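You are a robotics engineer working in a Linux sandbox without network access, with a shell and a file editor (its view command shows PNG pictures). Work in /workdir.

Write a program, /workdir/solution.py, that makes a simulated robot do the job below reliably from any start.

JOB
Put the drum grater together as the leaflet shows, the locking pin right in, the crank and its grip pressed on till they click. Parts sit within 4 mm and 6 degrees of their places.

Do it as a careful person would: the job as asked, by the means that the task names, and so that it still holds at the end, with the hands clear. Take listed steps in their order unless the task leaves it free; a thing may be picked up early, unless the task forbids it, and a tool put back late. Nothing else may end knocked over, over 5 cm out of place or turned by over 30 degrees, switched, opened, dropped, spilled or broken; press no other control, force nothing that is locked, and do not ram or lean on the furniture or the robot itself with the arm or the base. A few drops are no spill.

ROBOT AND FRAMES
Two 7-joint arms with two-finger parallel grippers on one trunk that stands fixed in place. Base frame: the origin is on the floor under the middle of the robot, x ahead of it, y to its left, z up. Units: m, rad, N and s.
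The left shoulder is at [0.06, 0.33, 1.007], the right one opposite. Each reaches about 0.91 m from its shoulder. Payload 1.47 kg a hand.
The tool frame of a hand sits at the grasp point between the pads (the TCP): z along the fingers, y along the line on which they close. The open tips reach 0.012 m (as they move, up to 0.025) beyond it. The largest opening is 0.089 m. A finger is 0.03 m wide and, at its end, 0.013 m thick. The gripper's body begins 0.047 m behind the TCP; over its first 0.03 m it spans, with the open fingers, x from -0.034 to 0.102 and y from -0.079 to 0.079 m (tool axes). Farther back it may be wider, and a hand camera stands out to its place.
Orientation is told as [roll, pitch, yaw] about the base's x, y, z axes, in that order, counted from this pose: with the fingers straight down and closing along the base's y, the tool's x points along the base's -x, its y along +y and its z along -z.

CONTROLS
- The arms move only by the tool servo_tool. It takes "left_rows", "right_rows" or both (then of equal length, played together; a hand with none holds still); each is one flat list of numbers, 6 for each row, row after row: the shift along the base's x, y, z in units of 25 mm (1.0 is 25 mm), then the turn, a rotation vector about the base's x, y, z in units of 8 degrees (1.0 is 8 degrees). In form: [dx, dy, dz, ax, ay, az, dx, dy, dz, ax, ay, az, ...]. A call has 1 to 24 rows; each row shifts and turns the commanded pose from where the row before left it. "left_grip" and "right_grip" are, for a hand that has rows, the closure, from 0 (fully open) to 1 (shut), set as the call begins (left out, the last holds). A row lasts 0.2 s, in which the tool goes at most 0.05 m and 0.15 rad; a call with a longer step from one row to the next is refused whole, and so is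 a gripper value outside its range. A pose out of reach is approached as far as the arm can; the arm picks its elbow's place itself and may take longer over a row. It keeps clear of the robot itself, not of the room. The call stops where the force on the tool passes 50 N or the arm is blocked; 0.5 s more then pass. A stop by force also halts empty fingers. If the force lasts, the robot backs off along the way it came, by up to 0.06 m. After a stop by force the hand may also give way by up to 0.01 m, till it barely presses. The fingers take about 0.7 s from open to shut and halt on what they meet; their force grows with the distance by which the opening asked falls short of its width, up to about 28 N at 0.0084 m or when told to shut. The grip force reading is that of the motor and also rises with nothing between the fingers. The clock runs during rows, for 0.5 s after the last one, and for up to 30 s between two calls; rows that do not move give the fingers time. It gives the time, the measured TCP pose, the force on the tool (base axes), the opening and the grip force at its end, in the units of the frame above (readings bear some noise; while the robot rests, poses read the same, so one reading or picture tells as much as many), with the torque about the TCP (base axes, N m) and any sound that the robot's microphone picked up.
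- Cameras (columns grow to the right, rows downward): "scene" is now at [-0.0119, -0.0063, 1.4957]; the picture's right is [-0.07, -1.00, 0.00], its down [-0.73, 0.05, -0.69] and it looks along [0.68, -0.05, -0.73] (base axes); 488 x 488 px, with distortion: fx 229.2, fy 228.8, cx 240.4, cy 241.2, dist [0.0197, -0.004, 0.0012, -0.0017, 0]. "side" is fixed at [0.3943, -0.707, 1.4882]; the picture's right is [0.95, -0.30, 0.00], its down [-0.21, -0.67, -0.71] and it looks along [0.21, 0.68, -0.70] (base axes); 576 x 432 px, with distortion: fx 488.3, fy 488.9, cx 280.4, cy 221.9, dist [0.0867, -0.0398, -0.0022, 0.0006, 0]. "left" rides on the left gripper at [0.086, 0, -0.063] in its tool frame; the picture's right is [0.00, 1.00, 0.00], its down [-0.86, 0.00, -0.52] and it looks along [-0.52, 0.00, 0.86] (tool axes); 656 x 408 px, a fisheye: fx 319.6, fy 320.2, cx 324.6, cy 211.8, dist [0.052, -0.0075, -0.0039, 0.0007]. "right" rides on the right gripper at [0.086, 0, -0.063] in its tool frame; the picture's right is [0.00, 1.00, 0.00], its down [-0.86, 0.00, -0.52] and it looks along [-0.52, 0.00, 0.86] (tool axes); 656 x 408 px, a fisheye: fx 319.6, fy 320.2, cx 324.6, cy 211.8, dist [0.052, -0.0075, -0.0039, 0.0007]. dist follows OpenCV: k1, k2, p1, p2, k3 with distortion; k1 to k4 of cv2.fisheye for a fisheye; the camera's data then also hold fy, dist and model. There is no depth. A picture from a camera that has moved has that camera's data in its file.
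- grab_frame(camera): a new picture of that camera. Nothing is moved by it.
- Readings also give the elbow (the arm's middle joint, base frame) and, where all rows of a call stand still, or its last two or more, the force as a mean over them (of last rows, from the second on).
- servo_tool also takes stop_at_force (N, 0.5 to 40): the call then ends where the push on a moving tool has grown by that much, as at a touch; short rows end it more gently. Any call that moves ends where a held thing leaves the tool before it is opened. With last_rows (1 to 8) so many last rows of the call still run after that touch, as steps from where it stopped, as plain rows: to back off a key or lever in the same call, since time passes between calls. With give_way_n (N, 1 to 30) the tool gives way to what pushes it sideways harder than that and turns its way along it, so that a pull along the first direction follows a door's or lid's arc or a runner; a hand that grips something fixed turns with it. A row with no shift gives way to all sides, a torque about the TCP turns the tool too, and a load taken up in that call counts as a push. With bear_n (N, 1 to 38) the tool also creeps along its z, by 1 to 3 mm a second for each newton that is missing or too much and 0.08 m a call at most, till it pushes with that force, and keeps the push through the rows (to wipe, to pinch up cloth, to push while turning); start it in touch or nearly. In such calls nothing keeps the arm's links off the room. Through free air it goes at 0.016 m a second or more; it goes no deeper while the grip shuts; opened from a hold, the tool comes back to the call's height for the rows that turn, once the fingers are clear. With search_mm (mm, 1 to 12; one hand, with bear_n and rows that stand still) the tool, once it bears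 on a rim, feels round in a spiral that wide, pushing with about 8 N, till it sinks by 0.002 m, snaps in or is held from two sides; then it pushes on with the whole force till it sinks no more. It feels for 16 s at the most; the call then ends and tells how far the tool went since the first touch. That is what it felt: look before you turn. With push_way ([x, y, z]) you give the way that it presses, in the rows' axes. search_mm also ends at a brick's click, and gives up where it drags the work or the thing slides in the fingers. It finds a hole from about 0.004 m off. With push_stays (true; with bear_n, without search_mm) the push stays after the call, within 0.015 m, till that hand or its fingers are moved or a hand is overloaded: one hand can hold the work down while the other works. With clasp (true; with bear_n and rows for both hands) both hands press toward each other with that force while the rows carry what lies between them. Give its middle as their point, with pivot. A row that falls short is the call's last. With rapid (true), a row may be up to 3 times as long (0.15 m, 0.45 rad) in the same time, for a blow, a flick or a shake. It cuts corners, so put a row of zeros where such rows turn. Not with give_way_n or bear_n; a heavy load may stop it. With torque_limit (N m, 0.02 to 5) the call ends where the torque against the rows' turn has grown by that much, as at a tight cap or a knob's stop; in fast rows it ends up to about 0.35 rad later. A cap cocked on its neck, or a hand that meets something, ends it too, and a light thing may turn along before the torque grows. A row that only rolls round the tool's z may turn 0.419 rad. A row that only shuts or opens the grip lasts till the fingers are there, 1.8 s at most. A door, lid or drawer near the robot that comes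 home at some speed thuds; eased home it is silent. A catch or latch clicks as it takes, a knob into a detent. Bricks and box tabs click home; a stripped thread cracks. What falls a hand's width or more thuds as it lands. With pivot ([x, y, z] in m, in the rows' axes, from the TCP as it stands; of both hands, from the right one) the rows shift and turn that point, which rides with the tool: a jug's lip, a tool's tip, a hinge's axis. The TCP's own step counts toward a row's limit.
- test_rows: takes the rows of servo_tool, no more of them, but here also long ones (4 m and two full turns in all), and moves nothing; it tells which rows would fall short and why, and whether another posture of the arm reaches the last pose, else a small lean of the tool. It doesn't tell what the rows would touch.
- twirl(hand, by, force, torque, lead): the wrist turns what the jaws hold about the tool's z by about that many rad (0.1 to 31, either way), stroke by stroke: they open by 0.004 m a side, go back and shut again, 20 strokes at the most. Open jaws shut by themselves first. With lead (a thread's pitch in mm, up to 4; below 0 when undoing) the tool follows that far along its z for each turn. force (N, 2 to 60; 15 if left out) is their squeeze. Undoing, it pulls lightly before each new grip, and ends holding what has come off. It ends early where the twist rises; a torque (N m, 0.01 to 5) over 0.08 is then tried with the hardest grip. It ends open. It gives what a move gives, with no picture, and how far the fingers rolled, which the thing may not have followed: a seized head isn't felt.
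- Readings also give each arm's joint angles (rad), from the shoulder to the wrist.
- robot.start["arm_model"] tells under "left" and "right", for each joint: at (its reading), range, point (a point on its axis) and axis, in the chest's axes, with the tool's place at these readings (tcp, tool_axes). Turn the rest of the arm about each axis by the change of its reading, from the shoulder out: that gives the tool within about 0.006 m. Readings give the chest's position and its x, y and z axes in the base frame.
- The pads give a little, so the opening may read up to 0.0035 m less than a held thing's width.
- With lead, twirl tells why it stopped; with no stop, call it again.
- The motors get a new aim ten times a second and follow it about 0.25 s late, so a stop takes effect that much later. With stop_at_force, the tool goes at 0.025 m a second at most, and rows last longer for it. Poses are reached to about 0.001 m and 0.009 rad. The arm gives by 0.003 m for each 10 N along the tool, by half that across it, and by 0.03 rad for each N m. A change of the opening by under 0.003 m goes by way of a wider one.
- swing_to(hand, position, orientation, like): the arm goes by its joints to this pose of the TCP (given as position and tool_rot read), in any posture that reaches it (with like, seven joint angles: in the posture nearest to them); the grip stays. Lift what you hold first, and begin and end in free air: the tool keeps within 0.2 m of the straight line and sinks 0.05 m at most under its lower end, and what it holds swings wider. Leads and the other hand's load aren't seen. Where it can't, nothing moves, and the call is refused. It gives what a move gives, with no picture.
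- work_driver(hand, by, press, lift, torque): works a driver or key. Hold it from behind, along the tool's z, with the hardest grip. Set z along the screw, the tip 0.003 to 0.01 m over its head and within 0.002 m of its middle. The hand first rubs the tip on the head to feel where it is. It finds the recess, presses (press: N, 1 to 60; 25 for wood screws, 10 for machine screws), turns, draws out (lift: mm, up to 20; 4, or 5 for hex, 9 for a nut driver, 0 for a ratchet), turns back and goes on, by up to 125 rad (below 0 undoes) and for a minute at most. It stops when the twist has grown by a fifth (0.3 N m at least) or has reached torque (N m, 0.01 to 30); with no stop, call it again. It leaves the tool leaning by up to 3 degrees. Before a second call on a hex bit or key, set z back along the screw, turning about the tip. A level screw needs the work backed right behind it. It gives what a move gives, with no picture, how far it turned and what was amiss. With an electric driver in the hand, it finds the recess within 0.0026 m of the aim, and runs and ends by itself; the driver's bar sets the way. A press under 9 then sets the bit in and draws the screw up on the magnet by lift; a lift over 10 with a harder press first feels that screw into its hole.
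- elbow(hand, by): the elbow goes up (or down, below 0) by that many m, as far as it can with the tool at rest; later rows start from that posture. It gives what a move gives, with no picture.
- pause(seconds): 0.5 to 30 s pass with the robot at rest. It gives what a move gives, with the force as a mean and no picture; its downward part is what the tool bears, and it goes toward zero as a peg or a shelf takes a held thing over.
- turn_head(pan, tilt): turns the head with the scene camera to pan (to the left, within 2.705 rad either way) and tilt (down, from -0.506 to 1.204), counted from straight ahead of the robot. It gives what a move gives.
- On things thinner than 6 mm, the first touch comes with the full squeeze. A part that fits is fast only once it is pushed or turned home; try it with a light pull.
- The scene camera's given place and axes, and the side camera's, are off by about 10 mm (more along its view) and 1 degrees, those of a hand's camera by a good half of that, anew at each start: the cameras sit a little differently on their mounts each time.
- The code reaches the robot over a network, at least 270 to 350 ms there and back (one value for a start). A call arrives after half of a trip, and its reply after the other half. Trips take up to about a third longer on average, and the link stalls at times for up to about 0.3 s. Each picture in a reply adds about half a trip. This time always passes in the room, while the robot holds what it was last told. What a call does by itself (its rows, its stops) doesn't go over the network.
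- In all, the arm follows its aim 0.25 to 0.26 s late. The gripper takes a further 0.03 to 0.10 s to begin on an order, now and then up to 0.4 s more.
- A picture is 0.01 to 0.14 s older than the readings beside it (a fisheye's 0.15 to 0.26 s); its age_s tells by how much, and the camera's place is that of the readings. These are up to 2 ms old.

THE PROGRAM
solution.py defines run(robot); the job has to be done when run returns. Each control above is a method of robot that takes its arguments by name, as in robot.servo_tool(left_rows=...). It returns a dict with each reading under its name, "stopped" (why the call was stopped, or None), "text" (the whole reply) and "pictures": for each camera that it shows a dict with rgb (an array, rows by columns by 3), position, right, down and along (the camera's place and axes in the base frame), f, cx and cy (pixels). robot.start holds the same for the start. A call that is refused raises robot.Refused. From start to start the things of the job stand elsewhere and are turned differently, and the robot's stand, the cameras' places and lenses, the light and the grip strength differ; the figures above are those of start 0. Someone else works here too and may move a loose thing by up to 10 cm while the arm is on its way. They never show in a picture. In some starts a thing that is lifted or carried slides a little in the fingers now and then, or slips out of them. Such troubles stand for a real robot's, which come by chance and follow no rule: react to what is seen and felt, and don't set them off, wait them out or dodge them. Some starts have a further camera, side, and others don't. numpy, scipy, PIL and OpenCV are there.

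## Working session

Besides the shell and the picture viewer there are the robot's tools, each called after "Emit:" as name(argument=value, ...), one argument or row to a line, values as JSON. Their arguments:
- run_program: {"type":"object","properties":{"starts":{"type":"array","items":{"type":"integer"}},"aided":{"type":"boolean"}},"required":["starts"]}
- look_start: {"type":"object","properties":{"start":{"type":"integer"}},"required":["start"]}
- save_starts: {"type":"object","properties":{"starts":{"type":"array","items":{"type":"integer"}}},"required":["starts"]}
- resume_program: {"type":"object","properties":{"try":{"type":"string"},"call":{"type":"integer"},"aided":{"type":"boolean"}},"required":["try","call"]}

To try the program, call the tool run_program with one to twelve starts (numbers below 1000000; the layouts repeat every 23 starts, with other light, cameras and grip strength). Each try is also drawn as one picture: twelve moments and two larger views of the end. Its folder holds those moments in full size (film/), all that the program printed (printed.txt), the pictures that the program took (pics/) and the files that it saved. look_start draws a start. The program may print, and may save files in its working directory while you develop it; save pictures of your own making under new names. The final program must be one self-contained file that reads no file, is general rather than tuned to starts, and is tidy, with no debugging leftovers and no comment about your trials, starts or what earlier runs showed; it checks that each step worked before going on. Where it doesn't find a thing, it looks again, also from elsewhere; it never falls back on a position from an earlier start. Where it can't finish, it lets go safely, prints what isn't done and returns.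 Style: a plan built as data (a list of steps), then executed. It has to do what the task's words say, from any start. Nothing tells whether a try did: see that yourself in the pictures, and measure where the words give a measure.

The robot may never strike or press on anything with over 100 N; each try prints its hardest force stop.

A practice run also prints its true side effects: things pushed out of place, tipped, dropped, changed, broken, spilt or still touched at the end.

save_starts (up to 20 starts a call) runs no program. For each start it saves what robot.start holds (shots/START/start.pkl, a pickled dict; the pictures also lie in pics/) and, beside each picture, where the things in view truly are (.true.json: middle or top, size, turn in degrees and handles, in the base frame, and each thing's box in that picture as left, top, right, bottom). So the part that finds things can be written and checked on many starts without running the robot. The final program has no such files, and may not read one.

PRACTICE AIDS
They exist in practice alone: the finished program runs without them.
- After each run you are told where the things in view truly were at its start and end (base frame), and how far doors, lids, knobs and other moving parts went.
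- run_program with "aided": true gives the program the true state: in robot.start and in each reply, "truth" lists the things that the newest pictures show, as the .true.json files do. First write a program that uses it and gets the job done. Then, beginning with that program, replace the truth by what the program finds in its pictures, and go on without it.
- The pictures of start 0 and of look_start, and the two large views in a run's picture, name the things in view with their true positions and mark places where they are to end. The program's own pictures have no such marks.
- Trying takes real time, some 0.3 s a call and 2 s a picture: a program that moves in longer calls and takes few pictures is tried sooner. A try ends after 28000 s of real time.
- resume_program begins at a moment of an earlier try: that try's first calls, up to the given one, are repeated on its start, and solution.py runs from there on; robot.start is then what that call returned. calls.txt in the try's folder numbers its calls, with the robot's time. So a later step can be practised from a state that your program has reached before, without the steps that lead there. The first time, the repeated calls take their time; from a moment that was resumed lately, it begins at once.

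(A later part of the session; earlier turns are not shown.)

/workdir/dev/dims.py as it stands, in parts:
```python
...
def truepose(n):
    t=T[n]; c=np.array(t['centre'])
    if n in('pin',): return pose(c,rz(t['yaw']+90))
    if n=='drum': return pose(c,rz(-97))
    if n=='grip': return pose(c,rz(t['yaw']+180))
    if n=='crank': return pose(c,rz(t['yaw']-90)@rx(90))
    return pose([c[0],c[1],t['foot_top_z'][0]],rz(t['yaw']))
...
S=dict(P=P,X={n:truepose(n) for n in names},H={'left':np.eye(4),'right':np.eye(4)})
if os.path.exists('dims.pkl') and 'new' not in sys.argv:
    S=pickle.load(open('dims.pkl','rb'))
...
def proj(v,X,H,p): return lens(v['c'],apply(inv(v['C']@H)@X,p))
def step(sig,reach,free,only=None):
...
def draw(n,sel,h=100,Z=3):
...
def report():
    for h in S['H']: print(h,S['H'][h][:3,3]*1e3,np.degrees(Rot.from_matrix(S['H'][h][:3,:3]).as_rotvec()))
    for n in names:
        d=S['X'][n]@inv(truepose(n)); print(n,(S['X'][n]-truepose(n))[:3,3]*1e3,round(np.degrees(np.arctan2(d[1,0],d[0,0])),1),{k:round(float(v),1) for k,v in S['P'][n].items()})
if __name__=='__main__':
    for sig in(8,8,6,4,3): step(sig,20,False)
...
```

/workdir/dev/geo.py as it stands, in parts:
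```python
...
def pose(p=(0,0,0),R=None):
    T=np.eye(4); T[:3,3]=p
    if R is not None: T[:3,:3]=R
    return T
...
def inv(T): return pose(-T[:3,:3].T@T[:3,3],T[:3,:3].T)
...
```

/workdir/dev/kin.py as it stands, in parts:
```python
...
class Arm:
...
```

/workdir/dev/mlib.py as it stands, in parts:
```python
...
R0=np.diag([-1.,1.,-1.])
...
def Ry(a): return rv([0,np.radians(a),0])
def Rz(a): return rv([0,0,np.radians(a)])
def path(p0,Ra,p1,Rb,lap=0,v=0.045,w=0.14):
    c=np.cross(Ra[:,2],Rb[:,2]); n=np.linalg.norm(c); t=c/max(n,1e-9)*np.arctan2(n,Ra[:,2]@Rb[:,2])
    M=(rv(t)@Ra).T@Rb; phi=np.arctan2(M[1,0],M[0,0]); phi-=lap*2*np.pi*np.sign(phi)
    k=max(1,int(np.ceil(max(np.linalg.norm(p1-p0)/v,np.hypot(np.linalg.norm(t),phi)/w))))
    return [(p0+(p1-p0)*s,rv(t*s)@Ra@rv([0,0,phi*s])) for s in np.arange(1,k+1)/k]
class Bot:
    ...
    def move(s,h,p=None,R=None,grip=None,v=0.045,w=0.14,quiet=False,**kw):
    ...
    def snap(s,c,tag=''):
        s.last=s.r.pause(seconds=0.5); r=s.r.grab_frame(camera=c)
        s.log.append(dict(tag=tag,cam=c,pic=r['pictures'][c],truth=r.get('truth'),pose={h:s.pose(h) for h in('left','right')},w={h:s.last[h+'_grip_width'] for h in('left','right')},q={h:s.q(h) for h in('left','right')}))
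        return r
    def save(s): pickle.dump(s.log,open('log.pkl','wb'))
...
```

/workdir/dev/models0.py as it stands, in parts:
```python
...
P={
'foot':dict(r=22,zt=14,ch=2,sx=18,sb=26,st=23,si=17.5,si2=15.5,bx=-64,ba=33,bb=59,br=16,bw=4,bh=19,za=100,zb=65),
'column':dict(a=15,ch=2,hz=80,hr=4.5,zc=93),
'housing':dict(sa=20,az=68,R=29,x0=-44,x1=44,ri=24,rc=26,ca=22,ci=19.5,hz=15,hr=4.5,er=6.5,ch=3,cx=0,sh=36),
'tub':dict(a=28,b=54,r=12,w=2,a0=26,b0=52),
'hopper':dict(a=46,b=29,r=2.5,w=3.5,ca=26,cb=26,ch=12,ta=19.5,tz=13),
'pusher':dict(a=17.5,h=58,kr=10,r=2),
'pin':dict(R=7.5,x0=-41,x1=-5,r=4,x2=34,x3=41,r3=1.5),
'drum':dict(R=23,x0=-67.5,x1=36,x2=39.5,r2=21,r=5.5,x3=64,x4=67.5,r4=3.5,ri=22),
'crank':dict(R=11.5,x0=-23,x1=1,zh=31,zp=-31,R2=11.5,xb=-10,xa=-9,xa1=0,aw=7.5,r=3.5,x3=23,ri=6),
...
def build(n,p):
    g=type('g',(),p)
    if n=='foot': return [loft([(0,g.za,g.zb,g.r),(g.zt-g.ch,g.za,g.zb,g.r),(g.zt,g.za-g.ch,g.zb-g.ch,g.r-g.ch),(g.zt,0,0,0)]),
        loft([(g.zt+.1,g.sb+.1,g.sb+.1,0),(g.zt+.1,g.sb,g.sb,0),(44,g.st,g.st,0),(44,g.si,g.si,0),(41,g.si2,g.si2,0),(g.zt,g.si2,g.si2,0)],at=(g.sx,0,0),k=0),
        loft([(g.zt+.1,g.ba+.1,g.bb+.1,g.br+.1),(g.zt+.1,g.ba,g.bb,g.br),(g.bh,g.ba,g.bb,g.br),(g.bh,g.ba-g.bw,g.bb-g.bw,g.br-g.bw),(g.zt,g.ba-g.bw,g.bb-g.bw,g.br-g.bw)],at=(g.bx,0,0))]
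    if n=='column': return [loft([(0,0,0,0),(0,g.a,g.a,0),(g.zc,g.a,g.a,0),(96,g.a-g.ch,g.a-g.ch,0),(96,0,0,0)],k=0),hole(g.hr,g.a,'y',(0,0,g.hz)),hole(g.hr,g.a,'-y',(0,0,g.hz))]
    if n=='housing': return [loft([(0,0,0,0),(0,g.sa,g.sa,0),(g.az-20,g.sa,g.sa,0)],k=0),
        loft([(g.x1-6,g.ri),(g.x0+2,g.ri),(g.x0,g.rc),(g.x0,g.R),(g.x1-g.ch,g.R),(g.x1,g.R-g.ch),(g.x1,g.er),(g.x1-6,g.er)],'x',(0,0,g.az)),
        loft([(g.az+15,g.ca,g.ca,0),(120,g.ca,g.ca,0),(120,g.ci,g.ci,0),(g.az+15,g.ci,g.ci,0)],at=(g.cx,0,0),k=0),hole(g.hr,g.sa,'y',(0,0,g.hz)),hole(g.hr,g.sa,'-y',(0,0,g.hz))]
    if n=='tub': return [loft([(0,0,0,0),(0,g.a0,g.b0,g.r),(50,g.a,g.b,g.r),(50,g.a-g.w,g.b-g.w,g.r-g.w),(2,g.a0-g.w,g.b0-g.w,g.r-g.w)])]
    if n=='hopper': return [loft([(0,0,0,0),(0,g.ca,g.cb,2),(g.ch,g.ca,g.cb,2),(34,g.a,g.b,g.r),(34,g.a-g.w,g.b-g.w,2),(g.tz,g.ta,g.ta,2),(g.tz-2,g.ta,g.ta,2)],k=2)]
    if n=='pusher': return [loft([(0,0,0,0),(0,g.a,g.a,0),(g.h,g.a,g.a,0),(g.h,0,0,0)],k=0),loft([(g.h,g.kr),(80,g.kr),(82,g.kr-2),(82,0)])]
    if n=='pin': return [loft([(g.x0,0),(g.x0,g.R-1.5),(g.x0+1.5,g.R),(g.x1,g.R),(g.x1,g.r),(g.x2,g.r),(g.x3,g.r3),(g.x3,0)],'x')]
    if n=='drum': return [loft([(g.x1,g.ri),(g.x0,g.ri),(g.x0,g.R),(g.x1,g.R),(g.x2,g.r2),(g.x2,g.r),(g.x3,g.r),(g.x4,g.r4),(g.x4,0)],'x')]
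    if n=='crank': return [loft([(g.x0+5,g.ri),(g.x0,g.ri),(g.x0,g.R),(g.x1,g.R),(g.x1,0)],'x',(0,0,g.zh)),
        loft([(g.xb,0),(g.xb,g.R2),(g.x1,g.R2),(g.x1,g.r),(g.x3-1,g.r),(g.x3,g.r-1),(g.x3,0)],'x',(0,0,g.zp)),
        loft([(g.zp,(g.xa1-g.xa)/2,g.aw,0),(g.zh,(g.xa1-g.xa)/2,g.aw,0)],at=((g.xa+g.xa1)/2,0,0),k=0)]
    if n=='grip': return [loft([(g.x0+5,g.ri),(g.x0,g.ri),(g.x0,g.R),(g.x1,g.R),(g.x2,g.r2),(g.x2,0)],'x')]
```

View /workdir/pics/fit.png

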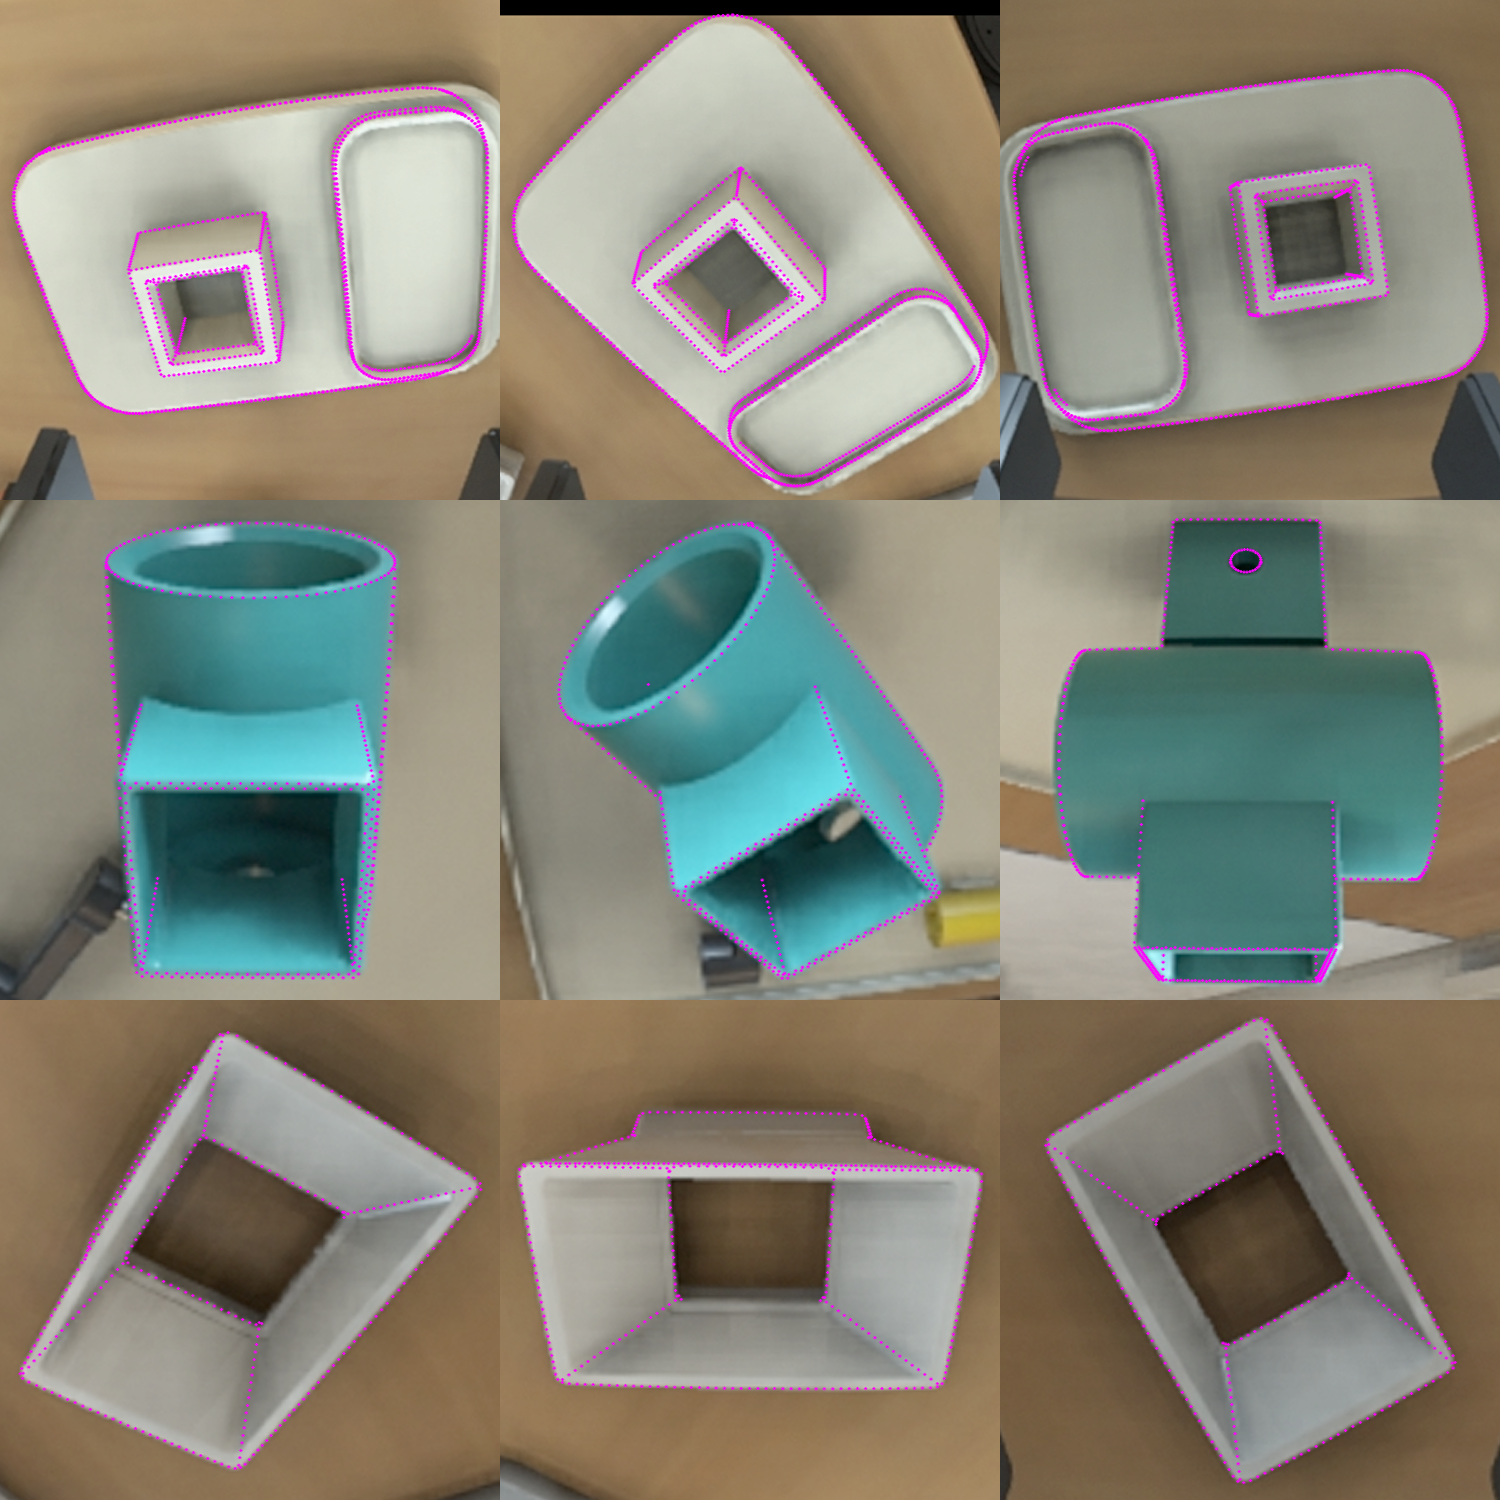

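```bash
cd /workdir; cat > dev/ortho.py <<'E'
from dims import *
def ortho(n,k,origin,ex,ey,half,res,H2=None):
    v=[v for v in views if v['n']==n][k]; X=truepose(n) if n=='foot' else S['X'][n]
    H2=H2 or half
    a=np.arange(-half,half,res); b=np.arange(H2,-H2,-res); A,B=np.meshgrid(a,b)
    Pp=(np.array(origin)+A[...,None]*np.array(ex)+B[...,None]*np.array(ey))*MM
    u=proj(v,X,S['H'][v['h']],Pp).astype(np.float32)
    im=cv2.remap(v['c']['rgb'],u,None,cv2.INTER_CUBIC); im=(255*(im/255)**.8).astype(np.uint8).copy()
    for g in range(-int(half)//10*10,int(half)+1,10):
        x=int((g+half)/res); cv2.line(im,(x,0),(x,8),(255,0,0),1); cv2.putText(im,str(g),(x-8,20),0,0.35,(255,0,0))
    for g in range(-int(H2)//10*10,int(H2)+1,10):
        y=int((H2-g)/res); cv2.line(im,(0,y),(8,y),(255,0,0),1); cv2.putText(im,str(g),(10,y+4),0,0.35,(255,0,0))
    return im
if __name__=='__main__':
    a=np.hstack([ortho('foot',6,(0,0,14),(1,0,0),(0,1,0),110,0.3,75),ortho('foot',6,(0,0,20),(1,0,0),(0,1,0),110,0.3,75)])
    b=np.hstack([ortho('foot',0,(0,0,20),(1,0,0),(0,1,0),110,0.3,75),ortho('foot',4,(0,0,20),(1,0,0),(0,1,0),110,0.3,75)])
    cv2.imwrite('pics/fit.png',np.vstack([a,b])[:,:,::-1])
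E
python3 dev/ortho.py
```

```text
(no output)
```

View /workdir/pics/fit.png

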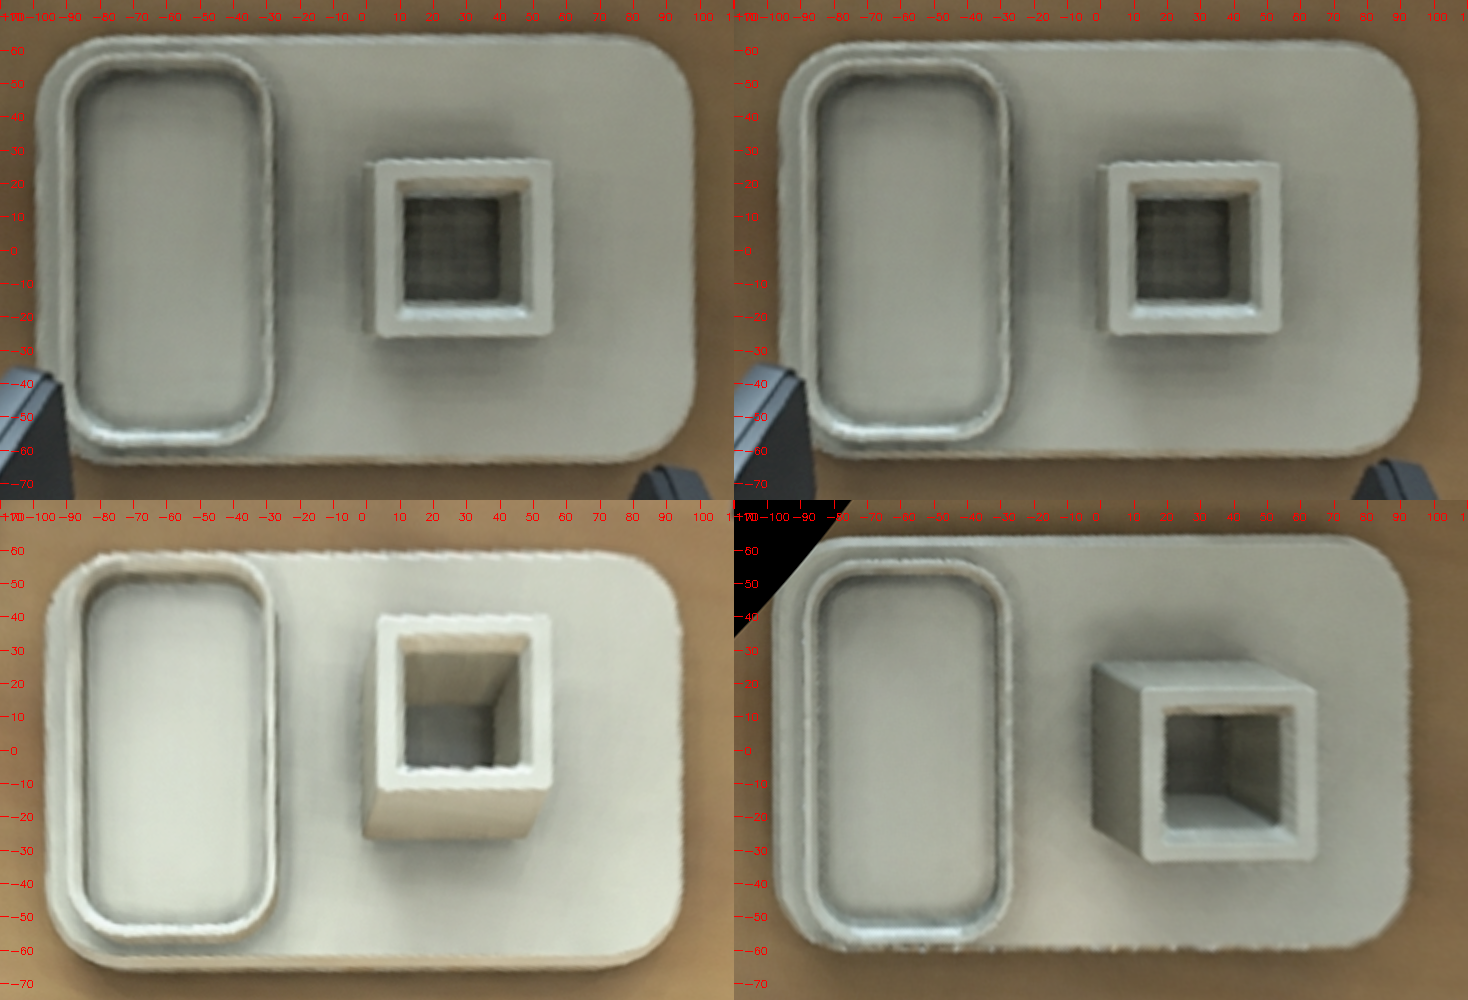

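```bash
cd /workdir; python3 - <<'E'
s=open('dev/models0.py').read()
s=s.replace("'foot':dict(r=22,zt=14,ch=2,sx=18,sb=26,st=23,si=17.5,si2=15.5,bx=-64,ba=33,bb=59,br=16,bw=4,bh=19,za=100,zb=65),","'foot':dict(r=24,zt=12,z1=8,ch=3,sx=24,sb=25,st=22.6,si=17.8,si2=15.5,sz=41,bx=-58,ba=30.5,bb=57,br=16,bw=2.5,bh=18,za=100,zb=65),")
s=s.replace("(g.zt-g.ch,g.za,g.zb,g.r)","(g.z1,g.za,g.zb,g.r)").replace("(41,g.si2","(g.sz,g.si2")
s=s.replace("az=68,R=29,x0=-44,x1=44,ri=24,rc=26,ca=22,ci=19.5,hz=15,hr=4.5,er=6.5,ch=3,cx=0,sh=36","az=67,R=29.3,x0=-44,x1=44,ri=24,rc=26,ca=22,ci=19.5,hz=15.8,hr=4.3,er=6,ch=2.5,cx=0,xi=2")
s=s.replace("(g.x0+2,g.ri)","(g.x0+g.xi,g.ri)").replace("r=2.5,w=3.5,ca=26,cb=26,ch=12,ta=19.5,tz=13","r=3,w=3.5,ca=26.5,cb=26.5,ch=12.7,ta=19,tz=14")
s=s.replace("x1=36,x2=39.5","x1=35,x2=38")
open('dev/models0.py','w').write(s)
E
cat > dev/dims2.py <<'E'
from dims import *
import copy, models0
S['P']=copy.deepcopy(models0.P); S['X']={n:truepose(n) for n in names}
for sig in(1.5,1,1): step(sig,5,False)
for sig in(1.2,1,1,.8,.8,.7,.7,.7): r=step(sig,4,True)
report(); pickle.dump(S,open('dims.pkl','wb'))
cv2.imwrite('pics/fit.png',np.vstack([draw('foot',[0,1,3]),draw('housing',[0,4,6]),draw('hopper',[0,1,5])])[:,:,::-1])
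cv2.imwrite('pics/fit2.png',np.vstack([np.hstack([draw('pin',[1]),draw('drum',[0,1])]),np.hstack([draw('crank',[0,4]),draw('grip',[4])]),np.hstack([draw('tub',[1]),draw('column',[3,8])])])[:,:,::-1])
E
python3 dev/dims2.py | tail -13
```

```text
0.7 foot:0.70/0.56 column:0.70/0.57 housing:0.73/0.50 tub:0.60/0.49 hopper:0.69/0.43 pin:0.69/0.51 drum:0.72/0.46 crank:0.73/0.48 grip:0.76/0.44
left [-3.74  0.12 -6.52] [-0.46  0.15  0.24]
right [ 1.77 -3.03 -8.34] [ 0.12  0.49 -0.32]
foot [ 0.57 -0.39  0.  ] -0.1 {'r': 24.2, 'zt': 16.6, 'z1': 11.9, 'ch': 3.2, 'sx': 24.0, 'sb': 26.3, 'st': 23.0, 'si': 18.0, 'si2': 15.5, 'sz': 40.7, 'bx': -58.1, 'ba': 31.2, 'bb': 58.6, 'br': 18.9, 'bw': 2.3, 'bh': 16.3, 'za': 99.9, 'zb': 65.9}
column [0.01 0.66 0.  ] -0.8 {'a': 14.6, 'ch': 1.4, 'hz': 79.4, 'hr': 4.5, 'zc': 93.9}
housing [-1.11 -0.42  0.  ] 0.0 {'sa': 20.5, 'az': 66.6, 'R': 29.8, 'x0': -45.1, 'x1': 43.2, 'ri': 24.3, 'rc': 26.8, 'ca': 21.6, 'ci': 19.0, 'hz': 15.8, 'hr': 4.1, 'er': 6.6, 'ch': 2.9, 'cx': -0.3, 'xi': 3.2}
tub [-0.12  0.57  0.  ] -0.8 {'a': 28.3, 'b': 54.5, 'r': 14.2, 'w': 2.2, 'a0': 26.6, 'b0': 52.6}
hopper [-0.34  0.95  0.  ] -0.3 {'a': 46.4, 'b': 29.4, 'r': 3.0, 'w': 3.4, 'ca': 27.2, 'cb': 26.5, 'ch': 15.0, 'ta': 18.6, 'tz': 14.3}
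pusher [0. 0. 0.] -0.0 {'a': 17.5, 'h': 58.0, 'kr': 10.0, 'r': 2.0}
pin [1.31 0.58 0.  ] -0.1 {'R': 7.7, 'x0': -41.7, 'x1': -5.5, 'r': 4.1, 'x2': 35.8, 'x3': 40.9, 'r3': 0.5}
drum [0.7  0.53 0.  ] -0.1 {'R': 23.7, 'x0': -68.2, 'x1': 34.1, 'x2': 37.6, 'r2': 21.8, 'r': 5.5, 'x3': 66.0, 'x4': 68.0, 'r4': 3.1, 'ri': 22.8}
crank [-0.57  0.78  0.  ] -0.3 {'R': 11.6, 'x0': -22.6, 'x1': 1.1, 'zh': 31.1, 'zp': -31.1, 'R2': 11.9, 'xb': -10.5, 'xa': -10.1, 'xa1': 0.6, 'aw': 7.0, 'r': 3.8, 'x3': 23.5, 'ri': 7.5}
grip [-0.32  0.7   0.  ] 0.3 {'R': 11.8, 'x0': -19.1, 'x1': 16.6, 'x2': 18.6, 'r2': 9.6, 'ri': 5.7}
```

View /workdir/pics/fit2.png

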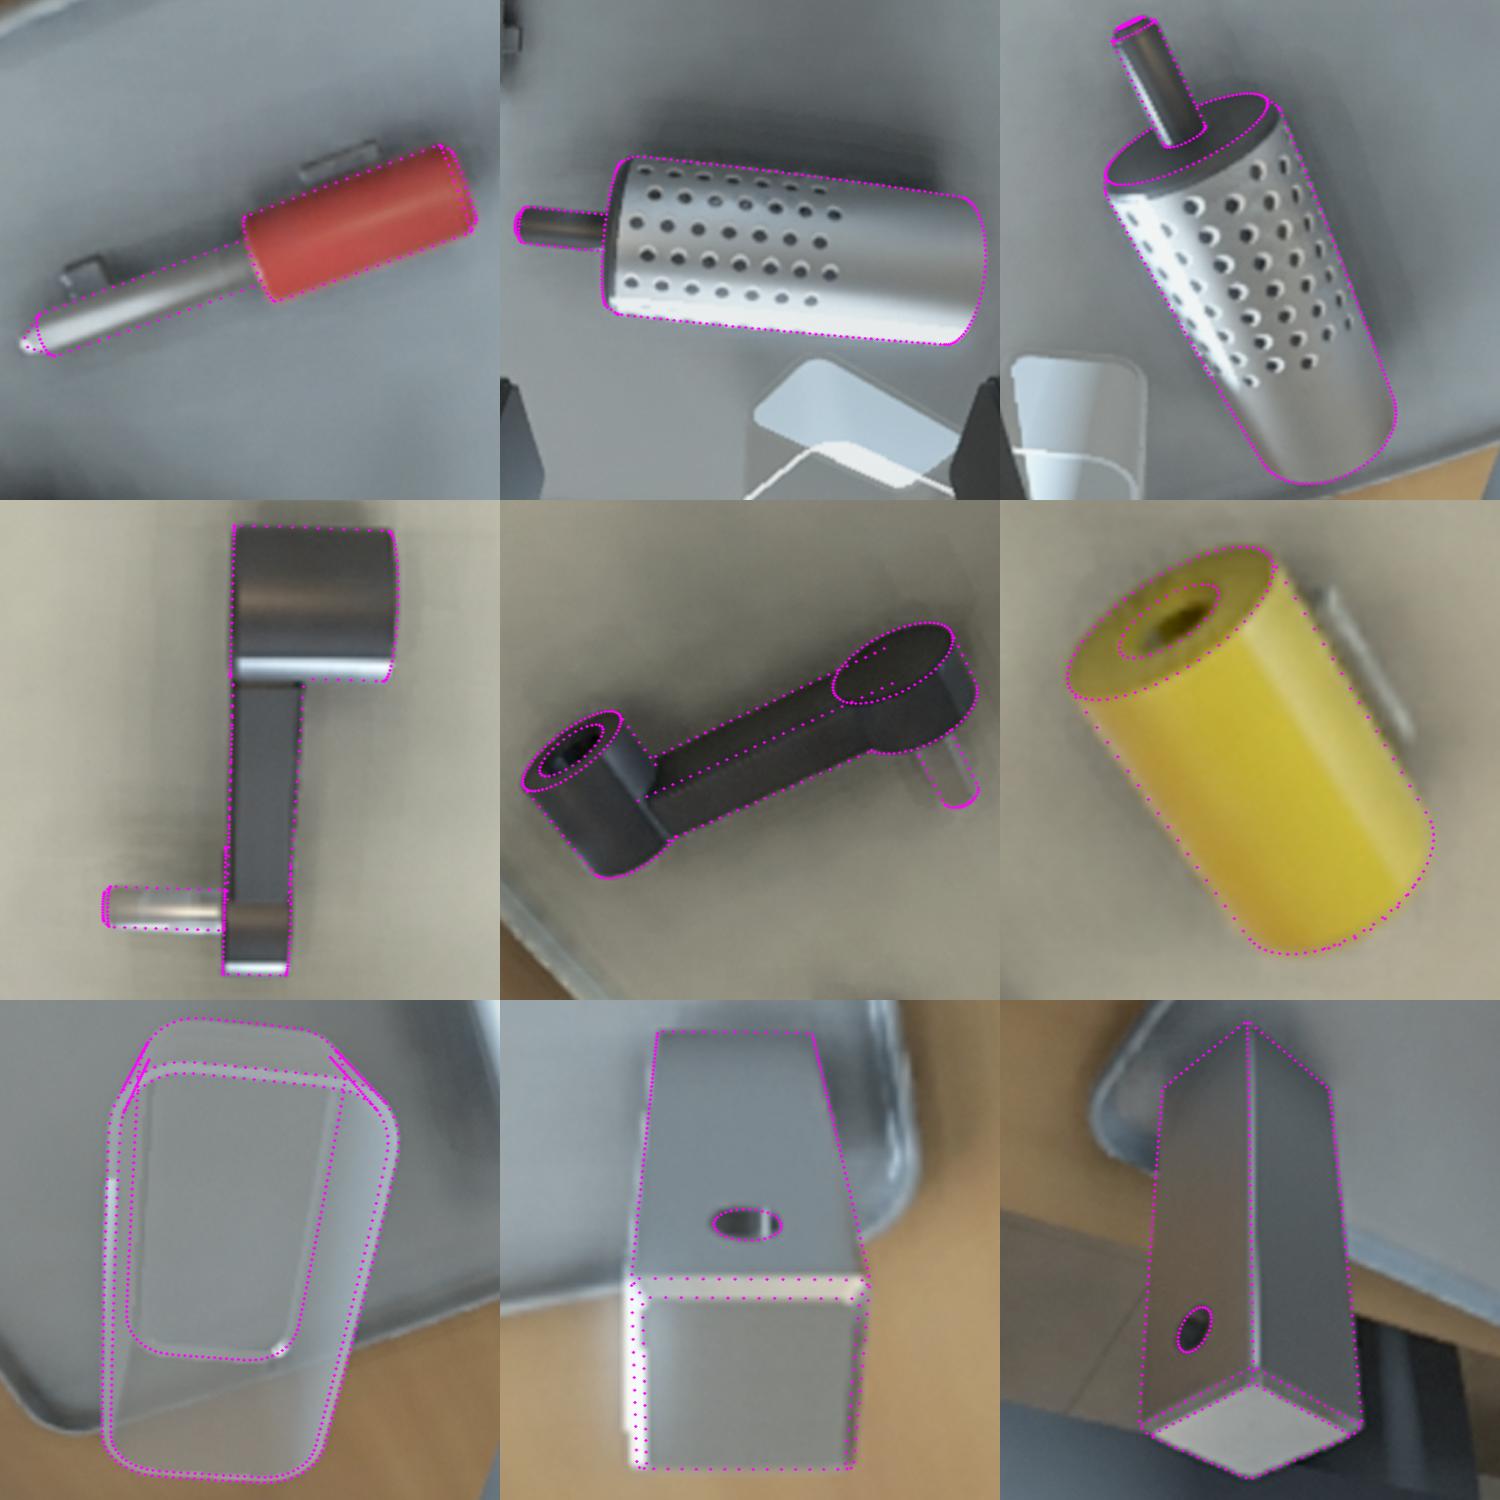

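```bash
cd /workdir; cat > dev/dims3.py <<'E'
import dims,geo,copy,sys
from dims import *
def mk(gam):
    def peaks(img,u,n,reach):
        s=np.arange(-reach-1,reach+1.01,0.5); t=n[:,::-1]*[1,-1]
        prof=0
        for o in(-1.5,0,1.5):
            m=(u[:,None]+s[None,:,None]*n[:,None]+o*t[:,None]).astype(np.float32)
            prof=prof+cv2.remap(img,m,None,cv2.INTER_CUBIC,borderMode=cv2.BORDER_REPLICATE)/3
        g=prof[:,2:]-prof[:,:-2]; lum=g.mean(2,keepdims=True)
        g=np.sqrt(lum[...,0]**2+2*np.sum((g-lum)**2,2))
        a,b,c=g[:,:-2],g[:,1:-1],g[:,2:]
        top=(b>a)&(b>=c)
        off=s[2:-2]+0.25*np.where(top,(a-c)/np.minimum(a-2*b+c,-1e-6),0)
        lv=np.maximum(prof[:,2:-2].mean(2),1e-3)
        st=np.where(top,b*10*lv**(0.5/gam-1)/gam*128**.5,0); k=np.argsort(-st,1)[:,:5]
        return np.take_along_axis(off,k,1),np.take_along_axis(st,k,1)
    return peaks
S0=copy.deepcopy(S)
for gam in(1,2.2):
    S.update(copy.deepcopy(S0)); dims.peaks=mk(gam)
    for v in views: v['img']=cv2.GaussianBlur(((v['c']['rgb'].astype(np.float32)+8)/128)**gam,(0,0),0.6)
    for sig in(1,.8,.8,.7,.7): r=step(sig,4,True)
    report(); pickle.dump(S,open(f'dims_{gam}.pkl','wb'))
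E
python3 dev/dims3.py | grep -v -E "^(1|0.8) |pusher"
```

```text
0.7 foot:0.71/0.56 column:0.71/0.55 housing:0.74/0.48 tub:0.62/0.50 hopper:0.70/0.42 pin:0.70/0.49 drum:0.73/0.45 crank:0.73/0.47 grip:0.76/0.40
0.7 foot:0.71/0.56 column:0.72/0.55 housing:0.74/0.48 tub:0.62/0.50 hopper:0.70/0.42 pin:0.70/0.49 drum:0.74/0.45 crank:0.73/0.47 grip:0.76/0.40
left [-3.81  0.05 -6.94] [-0.48  0.17  0.21]
right [ 1.83 -2.99 -8.28] [ 0.12  0.47 -0.31]
foot [ 0.54 -0.35  0.  ] -0.1 {'r': 24.1, 'zt': 16.4, 'z1': 11.9, 'ch': 3.1, 'sx': 24.2, 'sb': 26.3, 'st': 23.0, 'si': 18.1, 'si2': 15.7, 'sz': 40.6, 'bx': -58.2, 'ba': 31.2, 'bb': 58.8, 'br': 19.0, 'bw': 2.3, 'bh': 16.2, 'za': 100.1, 'zb': 65.9}
column [0.02 0.63 0.  ] -0.8 {'a': 14.7, 'ch': 1.5, 'hz': 79.5, 'hr': 4.6, 'zc': 93.9}
housing [-1.12 -0.44  0.  ] 0.0 {'sa': 20.5, 'az': 66.6, 'R': 29.9, 'x0': -45.2, 'x1': 43.3, 'ri': 24.4, 'rc': 26.9, 'ca': 21.6, 'ci': 19.1, 'hz': 15.9, 'hr': 4.2, 'er': 6.7, 'ch': 2.9, 'cx': -0.3, 'xi': 3.2}
tub [-0.12  0.56  0.  ] -0.8 {'a': 28.3, 'b': 54.6, 'r': 14.1, 'w': 2.1, 'a0': 26.4, 'b0': 52.8}
hopper [-0.33  0.95  0.  ] -0.3 {'a': 46.3, 'b': 29.3, 'r': 2.9, 'w': 3.3, 'ca': 27.2, 'cb': 26.4, 'ch': 14.8, 'ta': 18.7, 'tz': 14.3}
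pin [1.65 0.52 0.  ] -0.1 {'R': 7.7, 'x0': -42.2, 'x1': -5.8, 'r': 4.0, 'x2': 37.0, 'x3': 40.8, 'r3': 0.4}
drum [0.7  0.52 0.  ] -0.1 {'R': 23.8, 'x0': -68.4, 'x1': 33.9, 'x2': 37.7, 'r2': 21.8, 'r': 5.6, 'x3': 66.1, 'x4': 68.2, 'r4': 3.2, 'ri': 22.9}
crank [-0.58  0.77  0.  ] -0.3 {'R': 11.7, 'x0': -22.6, 'x1': 1.1, 'zh': 31.1, 'zp': -31.1, 'R2': 12.0, 'xb': -10.5, 'xa': -10.2, 'xa1': 0.6, 'aw': 7.0, 'r': 3.7, 'x3': 23.5, 'ri': 7.6}
grip [-0.41  0.67  0.  ] 0.2 {'R': 11.9, 'x0': -19.1, 'x1': 16.7, 'x2': 18.6, 'r2': 9.7, 'ri': 5.8}
0.7 foot:0.71/0.56 column:0.72/0.54 housing:0.73/0.53 tub:0.63/0.49 hopper:0.69/0.40 pin:0.69/0.49 drum:0.71/0.48 crank:0.72/0.50 grip:0.78/0.46
0.7 foot:0.71/0.56 column:0.72/0.54 housing:0.73/0.53 tub:0.63/0.49 hopper:0.69/0.42 pin:0.69/0.49 drum:0.71/0.48 crank:0.72/0.50 grip:0.78/0.46
left [-3.89 -0.11 -7.42] [-0.53  0.19  0.16]
right [ 1.9  -3.08 -8.29] [ 0.11  0.44 -0.34]
foot [ 0.53 -0.3   0.  ] -0.1 {'r': 24.1, 'zt': 16.0, 'z1': 11.8, 'ch': 2.9, 'sx': 24.3, 'sb': 26.3, 'st': 22.9, 'si': 18.3, 'si2': 15.9, 'sz': 40.5, 'bx': -58.3, 'ba': 31.4, 'bb': 58.9, 'br': 18.8, 'bw': 2.3, 'bh': 16.0, 'za': 100.2, 'zb': 65.9}
column [0.09 0.65 0.  ] -0.8 {'a': 14.8, 'ch': 1.6, 'hz': 79.5, 'hr': 4.7, 'zc': 94.0}
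housing [-1.19 -0.46  0.  ] 0.1 {'sa': 20.7, 'az': 66.5, 'R': 30.0, 'x0': -45.2, 'x1': 43.3, 'ri': 24.5, 'rc': 27.0, 'ca': 21.4, 'ci': 19.5, 'hz': 16.2, 'hr': 4.4, 'er': 6.7, 'ch': 3.0, 'cx': -0.1, 'xi': 3.1}
tub [-0.1   0.55  0.  ] -0.7 {'a': 28.3, 'b': 54.7, 'r': 14.0, 'w': 2.0, 'a0': 26.3, 'b0': 52.9}
hopper [-0.3   0.96  0.  ] -0.3 {'a': 46.1, 'b': 29.2, 'r': 2.7, 'w': 3.0, 'ca': 27.7, 'cb': 24.8, 'ch': 11.9, 'ta': 18.9, 'tz': 14.3}
pin [1.65 0.53 0.  ] -0.1 {'R': 7.9, 'x0': -42.4, 'x1': -5.9, 'r': 4.0, 'x2': 37.2, 'x3': 40.8, 'r3': 0.4}
drum [0.6  0.06 0.  ] -0.0 {'R': 23.8, 'x0': -69.0, 'x1': 35.4, 'x2': 37.4, 'r2': 21.9, 'r': 5.7, 'x3': 66.0, 'x4': 68.0, 'r4': 3.2, 'ri': 22.9}
crank [-0.68  0.74  0.  ] -0.3 {'R': 11.8, 'x0': -22.7, 'x1': 1.2, 'zh': 31.1, 'zp': -30.9, 'R2': 12.3, 'xb': -10.7, 'xa': -10.4, 'xa1': 0.8, 'aw': 6.9, 'r': 3.3, 'x3': 23.6, 'ri': 7.7}
grip [-0.51  0.59  0.  ] -0.0 {'R': 11.9, 'x0': -19.3, 'x1': 16.9, 'x2': 18.6, 'r2': 9.8, 'ri': 5.9}
```

```bash
cd /workdir
cat > dev/xlib.py <<'E'
import os
def P4(p=(0,0,0),R=None):
    T=np.eye(4); T[:3,3]=p
    if R is not None: T[:3,:3]=R
    return T
def G(p,yaw,tilt=0): return P4(np.array(p)*1e-3,Rz(yaw)@Ry(-tilt)@R0)
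def sh(T,d): return P4(T[:3,3]+np.array(d),T[:3,:3])
F=P4((0.5,-0.0235,0.74),Rz(-81.1))
def L(x,y,z): return F@P4(np.array([x,y,z])*1e-3)
ex,ey,ez=F[:3,:3].T
class X(Bot):
    def __init__(s,robot):
        s.r=robot; s.last=robot.start; s.log=[]
        st=pickle.loads(ARM); s.arm={h:Arm(st,h) for h in('left','right')}
    def go(s,h,T,**k): return s.move(h,T[:3,3],T[:3,:3],**k)
    def T(s,h): return P4(*s.pose(h))
    def fine(s,h,T,**k):
        s.go(h,T,quiet=True,**k); s.go(h,T)
    def over(s,h,T,z=1.0,grip=None):
        cur=s.T(h); s.move(h,np.r_[cur[:2,3],max(z,cur[2,3])],quiet=True); s.move(h,np.r_[T[:2,3],z],T[:3,:3],quiet=True,grip=grip)
    def grip(s,h,w):
        s.last=s.r.servo_tool(**{h+'_rows':[0]*6,h+'_grip':float(np.clip(1-w/0.089,0,1))}); print('grip',h,s.last[h+'_grip_width'],s.last[h+'_finger_force'],s.last[h+'_ft_force'],s.last['time'])
    def rest(s,h,tag=''):
        s.last=s.r.pause(seconds=0.6); print('rest',tag,s.last[h+'_ft_force'],s.last[h+'_ft_torque'],s.last[h+'_grip_width'])
    def pick(s,h,T,w,z=0.93):
        s.over(h,T,z,grip=float(max(0,1-(w+0.02)/0.089))); s.go(h,sh(T,(0,0,0.012)),quiet=True); s.fine(h,T); s.rest(h,'empty'); s.grip(h,0); s.go(h,sh(T,(0,0,0.03)),v=0.01,quiet=True); s.rest(h,'held')
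    def push(s,h,T,f,v=0.001,**k):
        s.go(h,T,v=v,stop_at_force=f,**k); s.extra()
        print('   short by (foot frame)',np.round(F[:3,:3].T@(T[:3,3]-s.T(h)[:3,3])*1e3,1),s.last[h+'_ft_torque'])
    def extra(s):
        for l in s.last['text'].split('\n'):
            if not l.startswith(('left_','right_','chest','head','time','left joints','right joints','truth')): print('   >',l[:200])
    def tell(s,cam='side'):
        r=s.snap(cam)
        for t in r['truth']:
            if 'size' in t and 'tray' not in t['name']:
                c=np.linalg.inv(F)@np.r_[t['centre'],1]
                if np.abs(c[:2]).max()<0.16: print('   true',t['name'],np.round(c[:3]*1e3,1),t['yaw'],t['tilt'],t['foot_top_z'])
E
python3 - <<'E'
import pickle
st=pickle.load(open('/workdir/shots/11/start.pkl','rb'))
open('/workdir/dev/armblob.py','w').write('ARM=%r\n'%pickle.dumps({k:st[k] for k in('arm_model','chest position','chest axes')}))
E
cat > dev/e3.py <<'E'
def run(robot):
    b=X(robot)
    print(os.getcwd(),os.path.exists('/workdir/dims.pkl'))
    # look at the left hand from the right one
    b.go('left',P4((0.42,0.05,1.0),Rz(90)@R0)); b.go('right',P4((0.42,-0.08,1.03),Rz(90)@Ry(-45)@R0)); b.snap('right','hand')
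    b.grip('left',0.03); b.snap('right','hand'); b.snap('left','fingers')
    b.go('left',P4((0.42,0.05,1.0),Rz(0)@R0)); b.snap('right','hand')
    b.go('right',P4((0.42,-0.35,1.05),R0))
    # foot weight
    g=F@G((24,0,44),90); b.pick('left',g,0.048); b.push('left',g,4); b.grip('left',0.07); b.tell()
    tub=P4((0.677,0.3145,0.744),Rz(-35.7)); g=G((0,0,50),90)
    b.pick('left',tub@g,0.056); t=L(-58,0,16)@g; b.over('left',t,0.9); b.fine('left',sh(t,(0,0,0.008))); b.snap('left','tub'); b.push('left',sh(t,(0,0,-0.008)),3); b.grip('left',0.07); b.tell()
    col=P4((0.463,0.3636,0.744),Rz(160.5)); g=G((0,0,90),270)
    b.pick('left',col@g,0.03,0.95); t=L(24,0,16)@P4(R=Rz(180))@g; b.over('left',t,0.95); b.fine('left',sh(t,(0,0,0.036))); b.snap('left','column'); b.push('left',sh(t,(0,0,-0.01)),5,v=0.002); b.grip('left',0.05); b.tell()
    b.over('left',P4((0.45,0.3,1),R0),1.0)
    hs=P4((0.6275,-0.358,0.744),Rz(-145)); g=G((0,0,122),90)
    b.pick('right',hs@g,0.044,0.95); t=L(24,0,80)@g; b.over('right',t,1.02); b.fine('right',sh(t,(0,0,0.04))); b.snap('right','housing'); b.push('right',sh(t,(0,0,-0.01)),5,v=0.002); b.grip('right',0.06); b.tell()
    b.over('right',P4((0.45,-0.35,1),R0),1.05)
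    b.save()
E
cat dev/kin.py dev/mlib.py dev/armblob.py dev/xlib.py dev/e3.py > solution.py
```

```text
(no output)
```

Emit:
run_program(
  starts=[11],
  aided=true,
)

```text
start 11: the program ran to its end; ended at 152 s after 89 calls; force stops 0; side effects: none; picture: runs/007_start11/film.png
truly, at the start (base frame, m): grater foot middle [0.5, -0.023, 0.762], turned -81.0 degrees; catch tub middle [0.677, 0.314, 0.769], turned -35.0 degrees; grater column middle [0.463, 0.363, 0.792], turned 161.0 degrees; grater housing middle [0.628, -0.358, 0.804], turned -145.0 degrees; locking pin middle [0.486, 0.187, 0.752], turned -97.0 degrees; grater drum middle [0.572, 0.258, 0.767], turned 3.0 degrees; feed hopper middle [0.703, -0.018, 0.757], turned -150.0 degrees; food pusher middle [0.667, -0.178, 0.781], turned 128.0 degrees; grater crank middle [0.5, -0.368, 0.756], turned -1.0 degrees; crank grip middle [0.477, -0.465, 0.756], turned 89.0 degrees; drum tray middle [0.587, 0.251, 0.746], turned -97.0 degrees; crank tray middle [0.593, -0.407, 0.746], turned -91.0 degrees
truly, at the end (base frame, m): grater foot middle [0.497, -0.022, 0.762], turned -81.0 degrees; catch tub middle [0.489, 0.036, 0.781], turned -82.0 degrees; grater column middle [0.501, -0.046, 0.804], turned 99.0 degrees; grater housing middle [0.501, -0.045, 0.88], turned -81.0 degrees; locking pin middle [0.486, 0.187, 0.752], turned -97.0 degrees; grater drum middle [0.572, 0.258, 0.767], turned 74.0 degrees; feed hopper middle [0.703, -0.018, 0.757], turned -150.0 degrees; food pusher middle [0.667, -0.178, 0.781], turned 128.0 degrees; grater crank middle [0.5, -0.368, 0.756], turned -1.0 degrees; crank grip middle [0.477, -0.465, 0.756], turned 87.0 degrees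; drum tray middle [0.587, 0.251, 0.746], turned -97.0 degrees; crank tray middle [0.593, -0.407, 0.746], turned -91.0 degrees
 ] -82.0 0 [0.756, 0.806]
left at [0.4635 0.3637 0.8338] err [ 0.5  0.1 -0.2] 0.33 q [ 0.91  0.01 -0.99  2.46  0.02  0.67 -2.01] F [0.5, 0.0, 0.4] w 0.0502 t 94.0
rest empty [0.5, -0.3, -0.3] [0.0, 0.02, -0.03] 0.0502
grip left 0.0301 28.1 [0.0, -0.3, -0.6] 97.0
rest held [0.2, 0.2, -1.6] [0.02, 0.02, 0.0] 0.0301
left at [ 0.5042 -0.0467  0.8821] err [0.5 0.5 0.1] 0.28 q [ 1.14  0.51 -0.53  1.68  0.29  1.03 -2.47] F [0.4, 1.0, -2.3] w 0.0301 t 108.2
stopped stopped in row 9 (left hand): the force on the tool changed by as much as was asked; the commanded pose now lies on the row's line, as far along as the tool got
left at [ 0.5049 -0.0449  0.8718] err [ 1.2  2.3 35.8] 0.36 q [ 1.13  0.52 -0.52  1.68  0.29  1.02 -2.48] F [0.1, -0.5, -1.5] w 0.0301 t 112.7
   > stopped in row 9 (left hand): the force on the tool changed by as much as was asked; the commanded pose now lies on the row's line, as far along as the tool got
   short by (foot frame) [  2.1  -1.5 -35.8] [0.0, 0.05, -0.02]
grip left 0.0497 0.0 [0.0, -0.1, 0.0] 114.0
   true grater foot [-1.9 -2.7 22. ] -81.0 0 [0.74, 0.784]
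   true catch tub [-60.5  -1.7  41. ] -82.0 0 [0.756, 0.806]
   true grater column [22.4 -2.5 64. ] 99.0 0 [0.756, 0.852]
right at [ 0.6269 -0.3576  0.8649] err [-0.6  0.4 -1.1] 0.23 q [ 2.2  -0.79 -2.    1.72 -0.79  1.17 -1.74] F [-0.5, 0.7, -0.7] w 0.064 t 127.3
rest empty [0.0, -0.6, -0.2] [0.01, 0.01, -0.03] 0.064
grip right 0.0439 27.4 [0.1, 0.0, -0.2] 130.9
rest held [0.0, 0.3, -1.0] [-0.02, 0.0, 0.01] 0.0439
right at [ 0.5042 -0.0463  0.9809] err [ 0.5  0.9 -1.1] 0.34 q [ 2.58 -0.68 -1.66  1.73 -0.69  1.39 -2.26] F [-0.3, 0.1, -1.1] w 0.0439 t 140.2
stopped stopped in row 8 (right hand): the force on the tool changed by as much as was asked; the commanded pose now lies on the row's line, as far along as the tool got
right at [ 0.5023 -0.0458  0.9693] err [-1.4  1.4 37.3] 0.41 q [ 2.58 -0.69 -1.68  1.75 -0.7   1.37 -2.25] F [-0.7, -0.4, 0.1] w 0.0439 t 144.5
   > stopped in row 8 (right hand): the force on the tool changed by as much as was asked; the commanded pose now lies on the row's line, as far along as the tool got
   short by (foot frame) [  1.6   1.2 -37.3] [-0.06, 0.07, -0.04]
grip right 0.0604 0.1 [-0.5, 0.6, -0.7] 145.9
   true grater foot [-1.9 -2.7 22. ] -81.0 0 [0.74, 0.784]
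   true catch tub [-60.5  -1.7  41. ] -82.0 0 [0.756, 0.806]
   true grater column [22.4 -2.5 64. ] 99.0 0 [0.756, 0.852]
   true grater housing [ 21.4  -2.3 140. ] -81.0 0 [0.82, 0.94]
```

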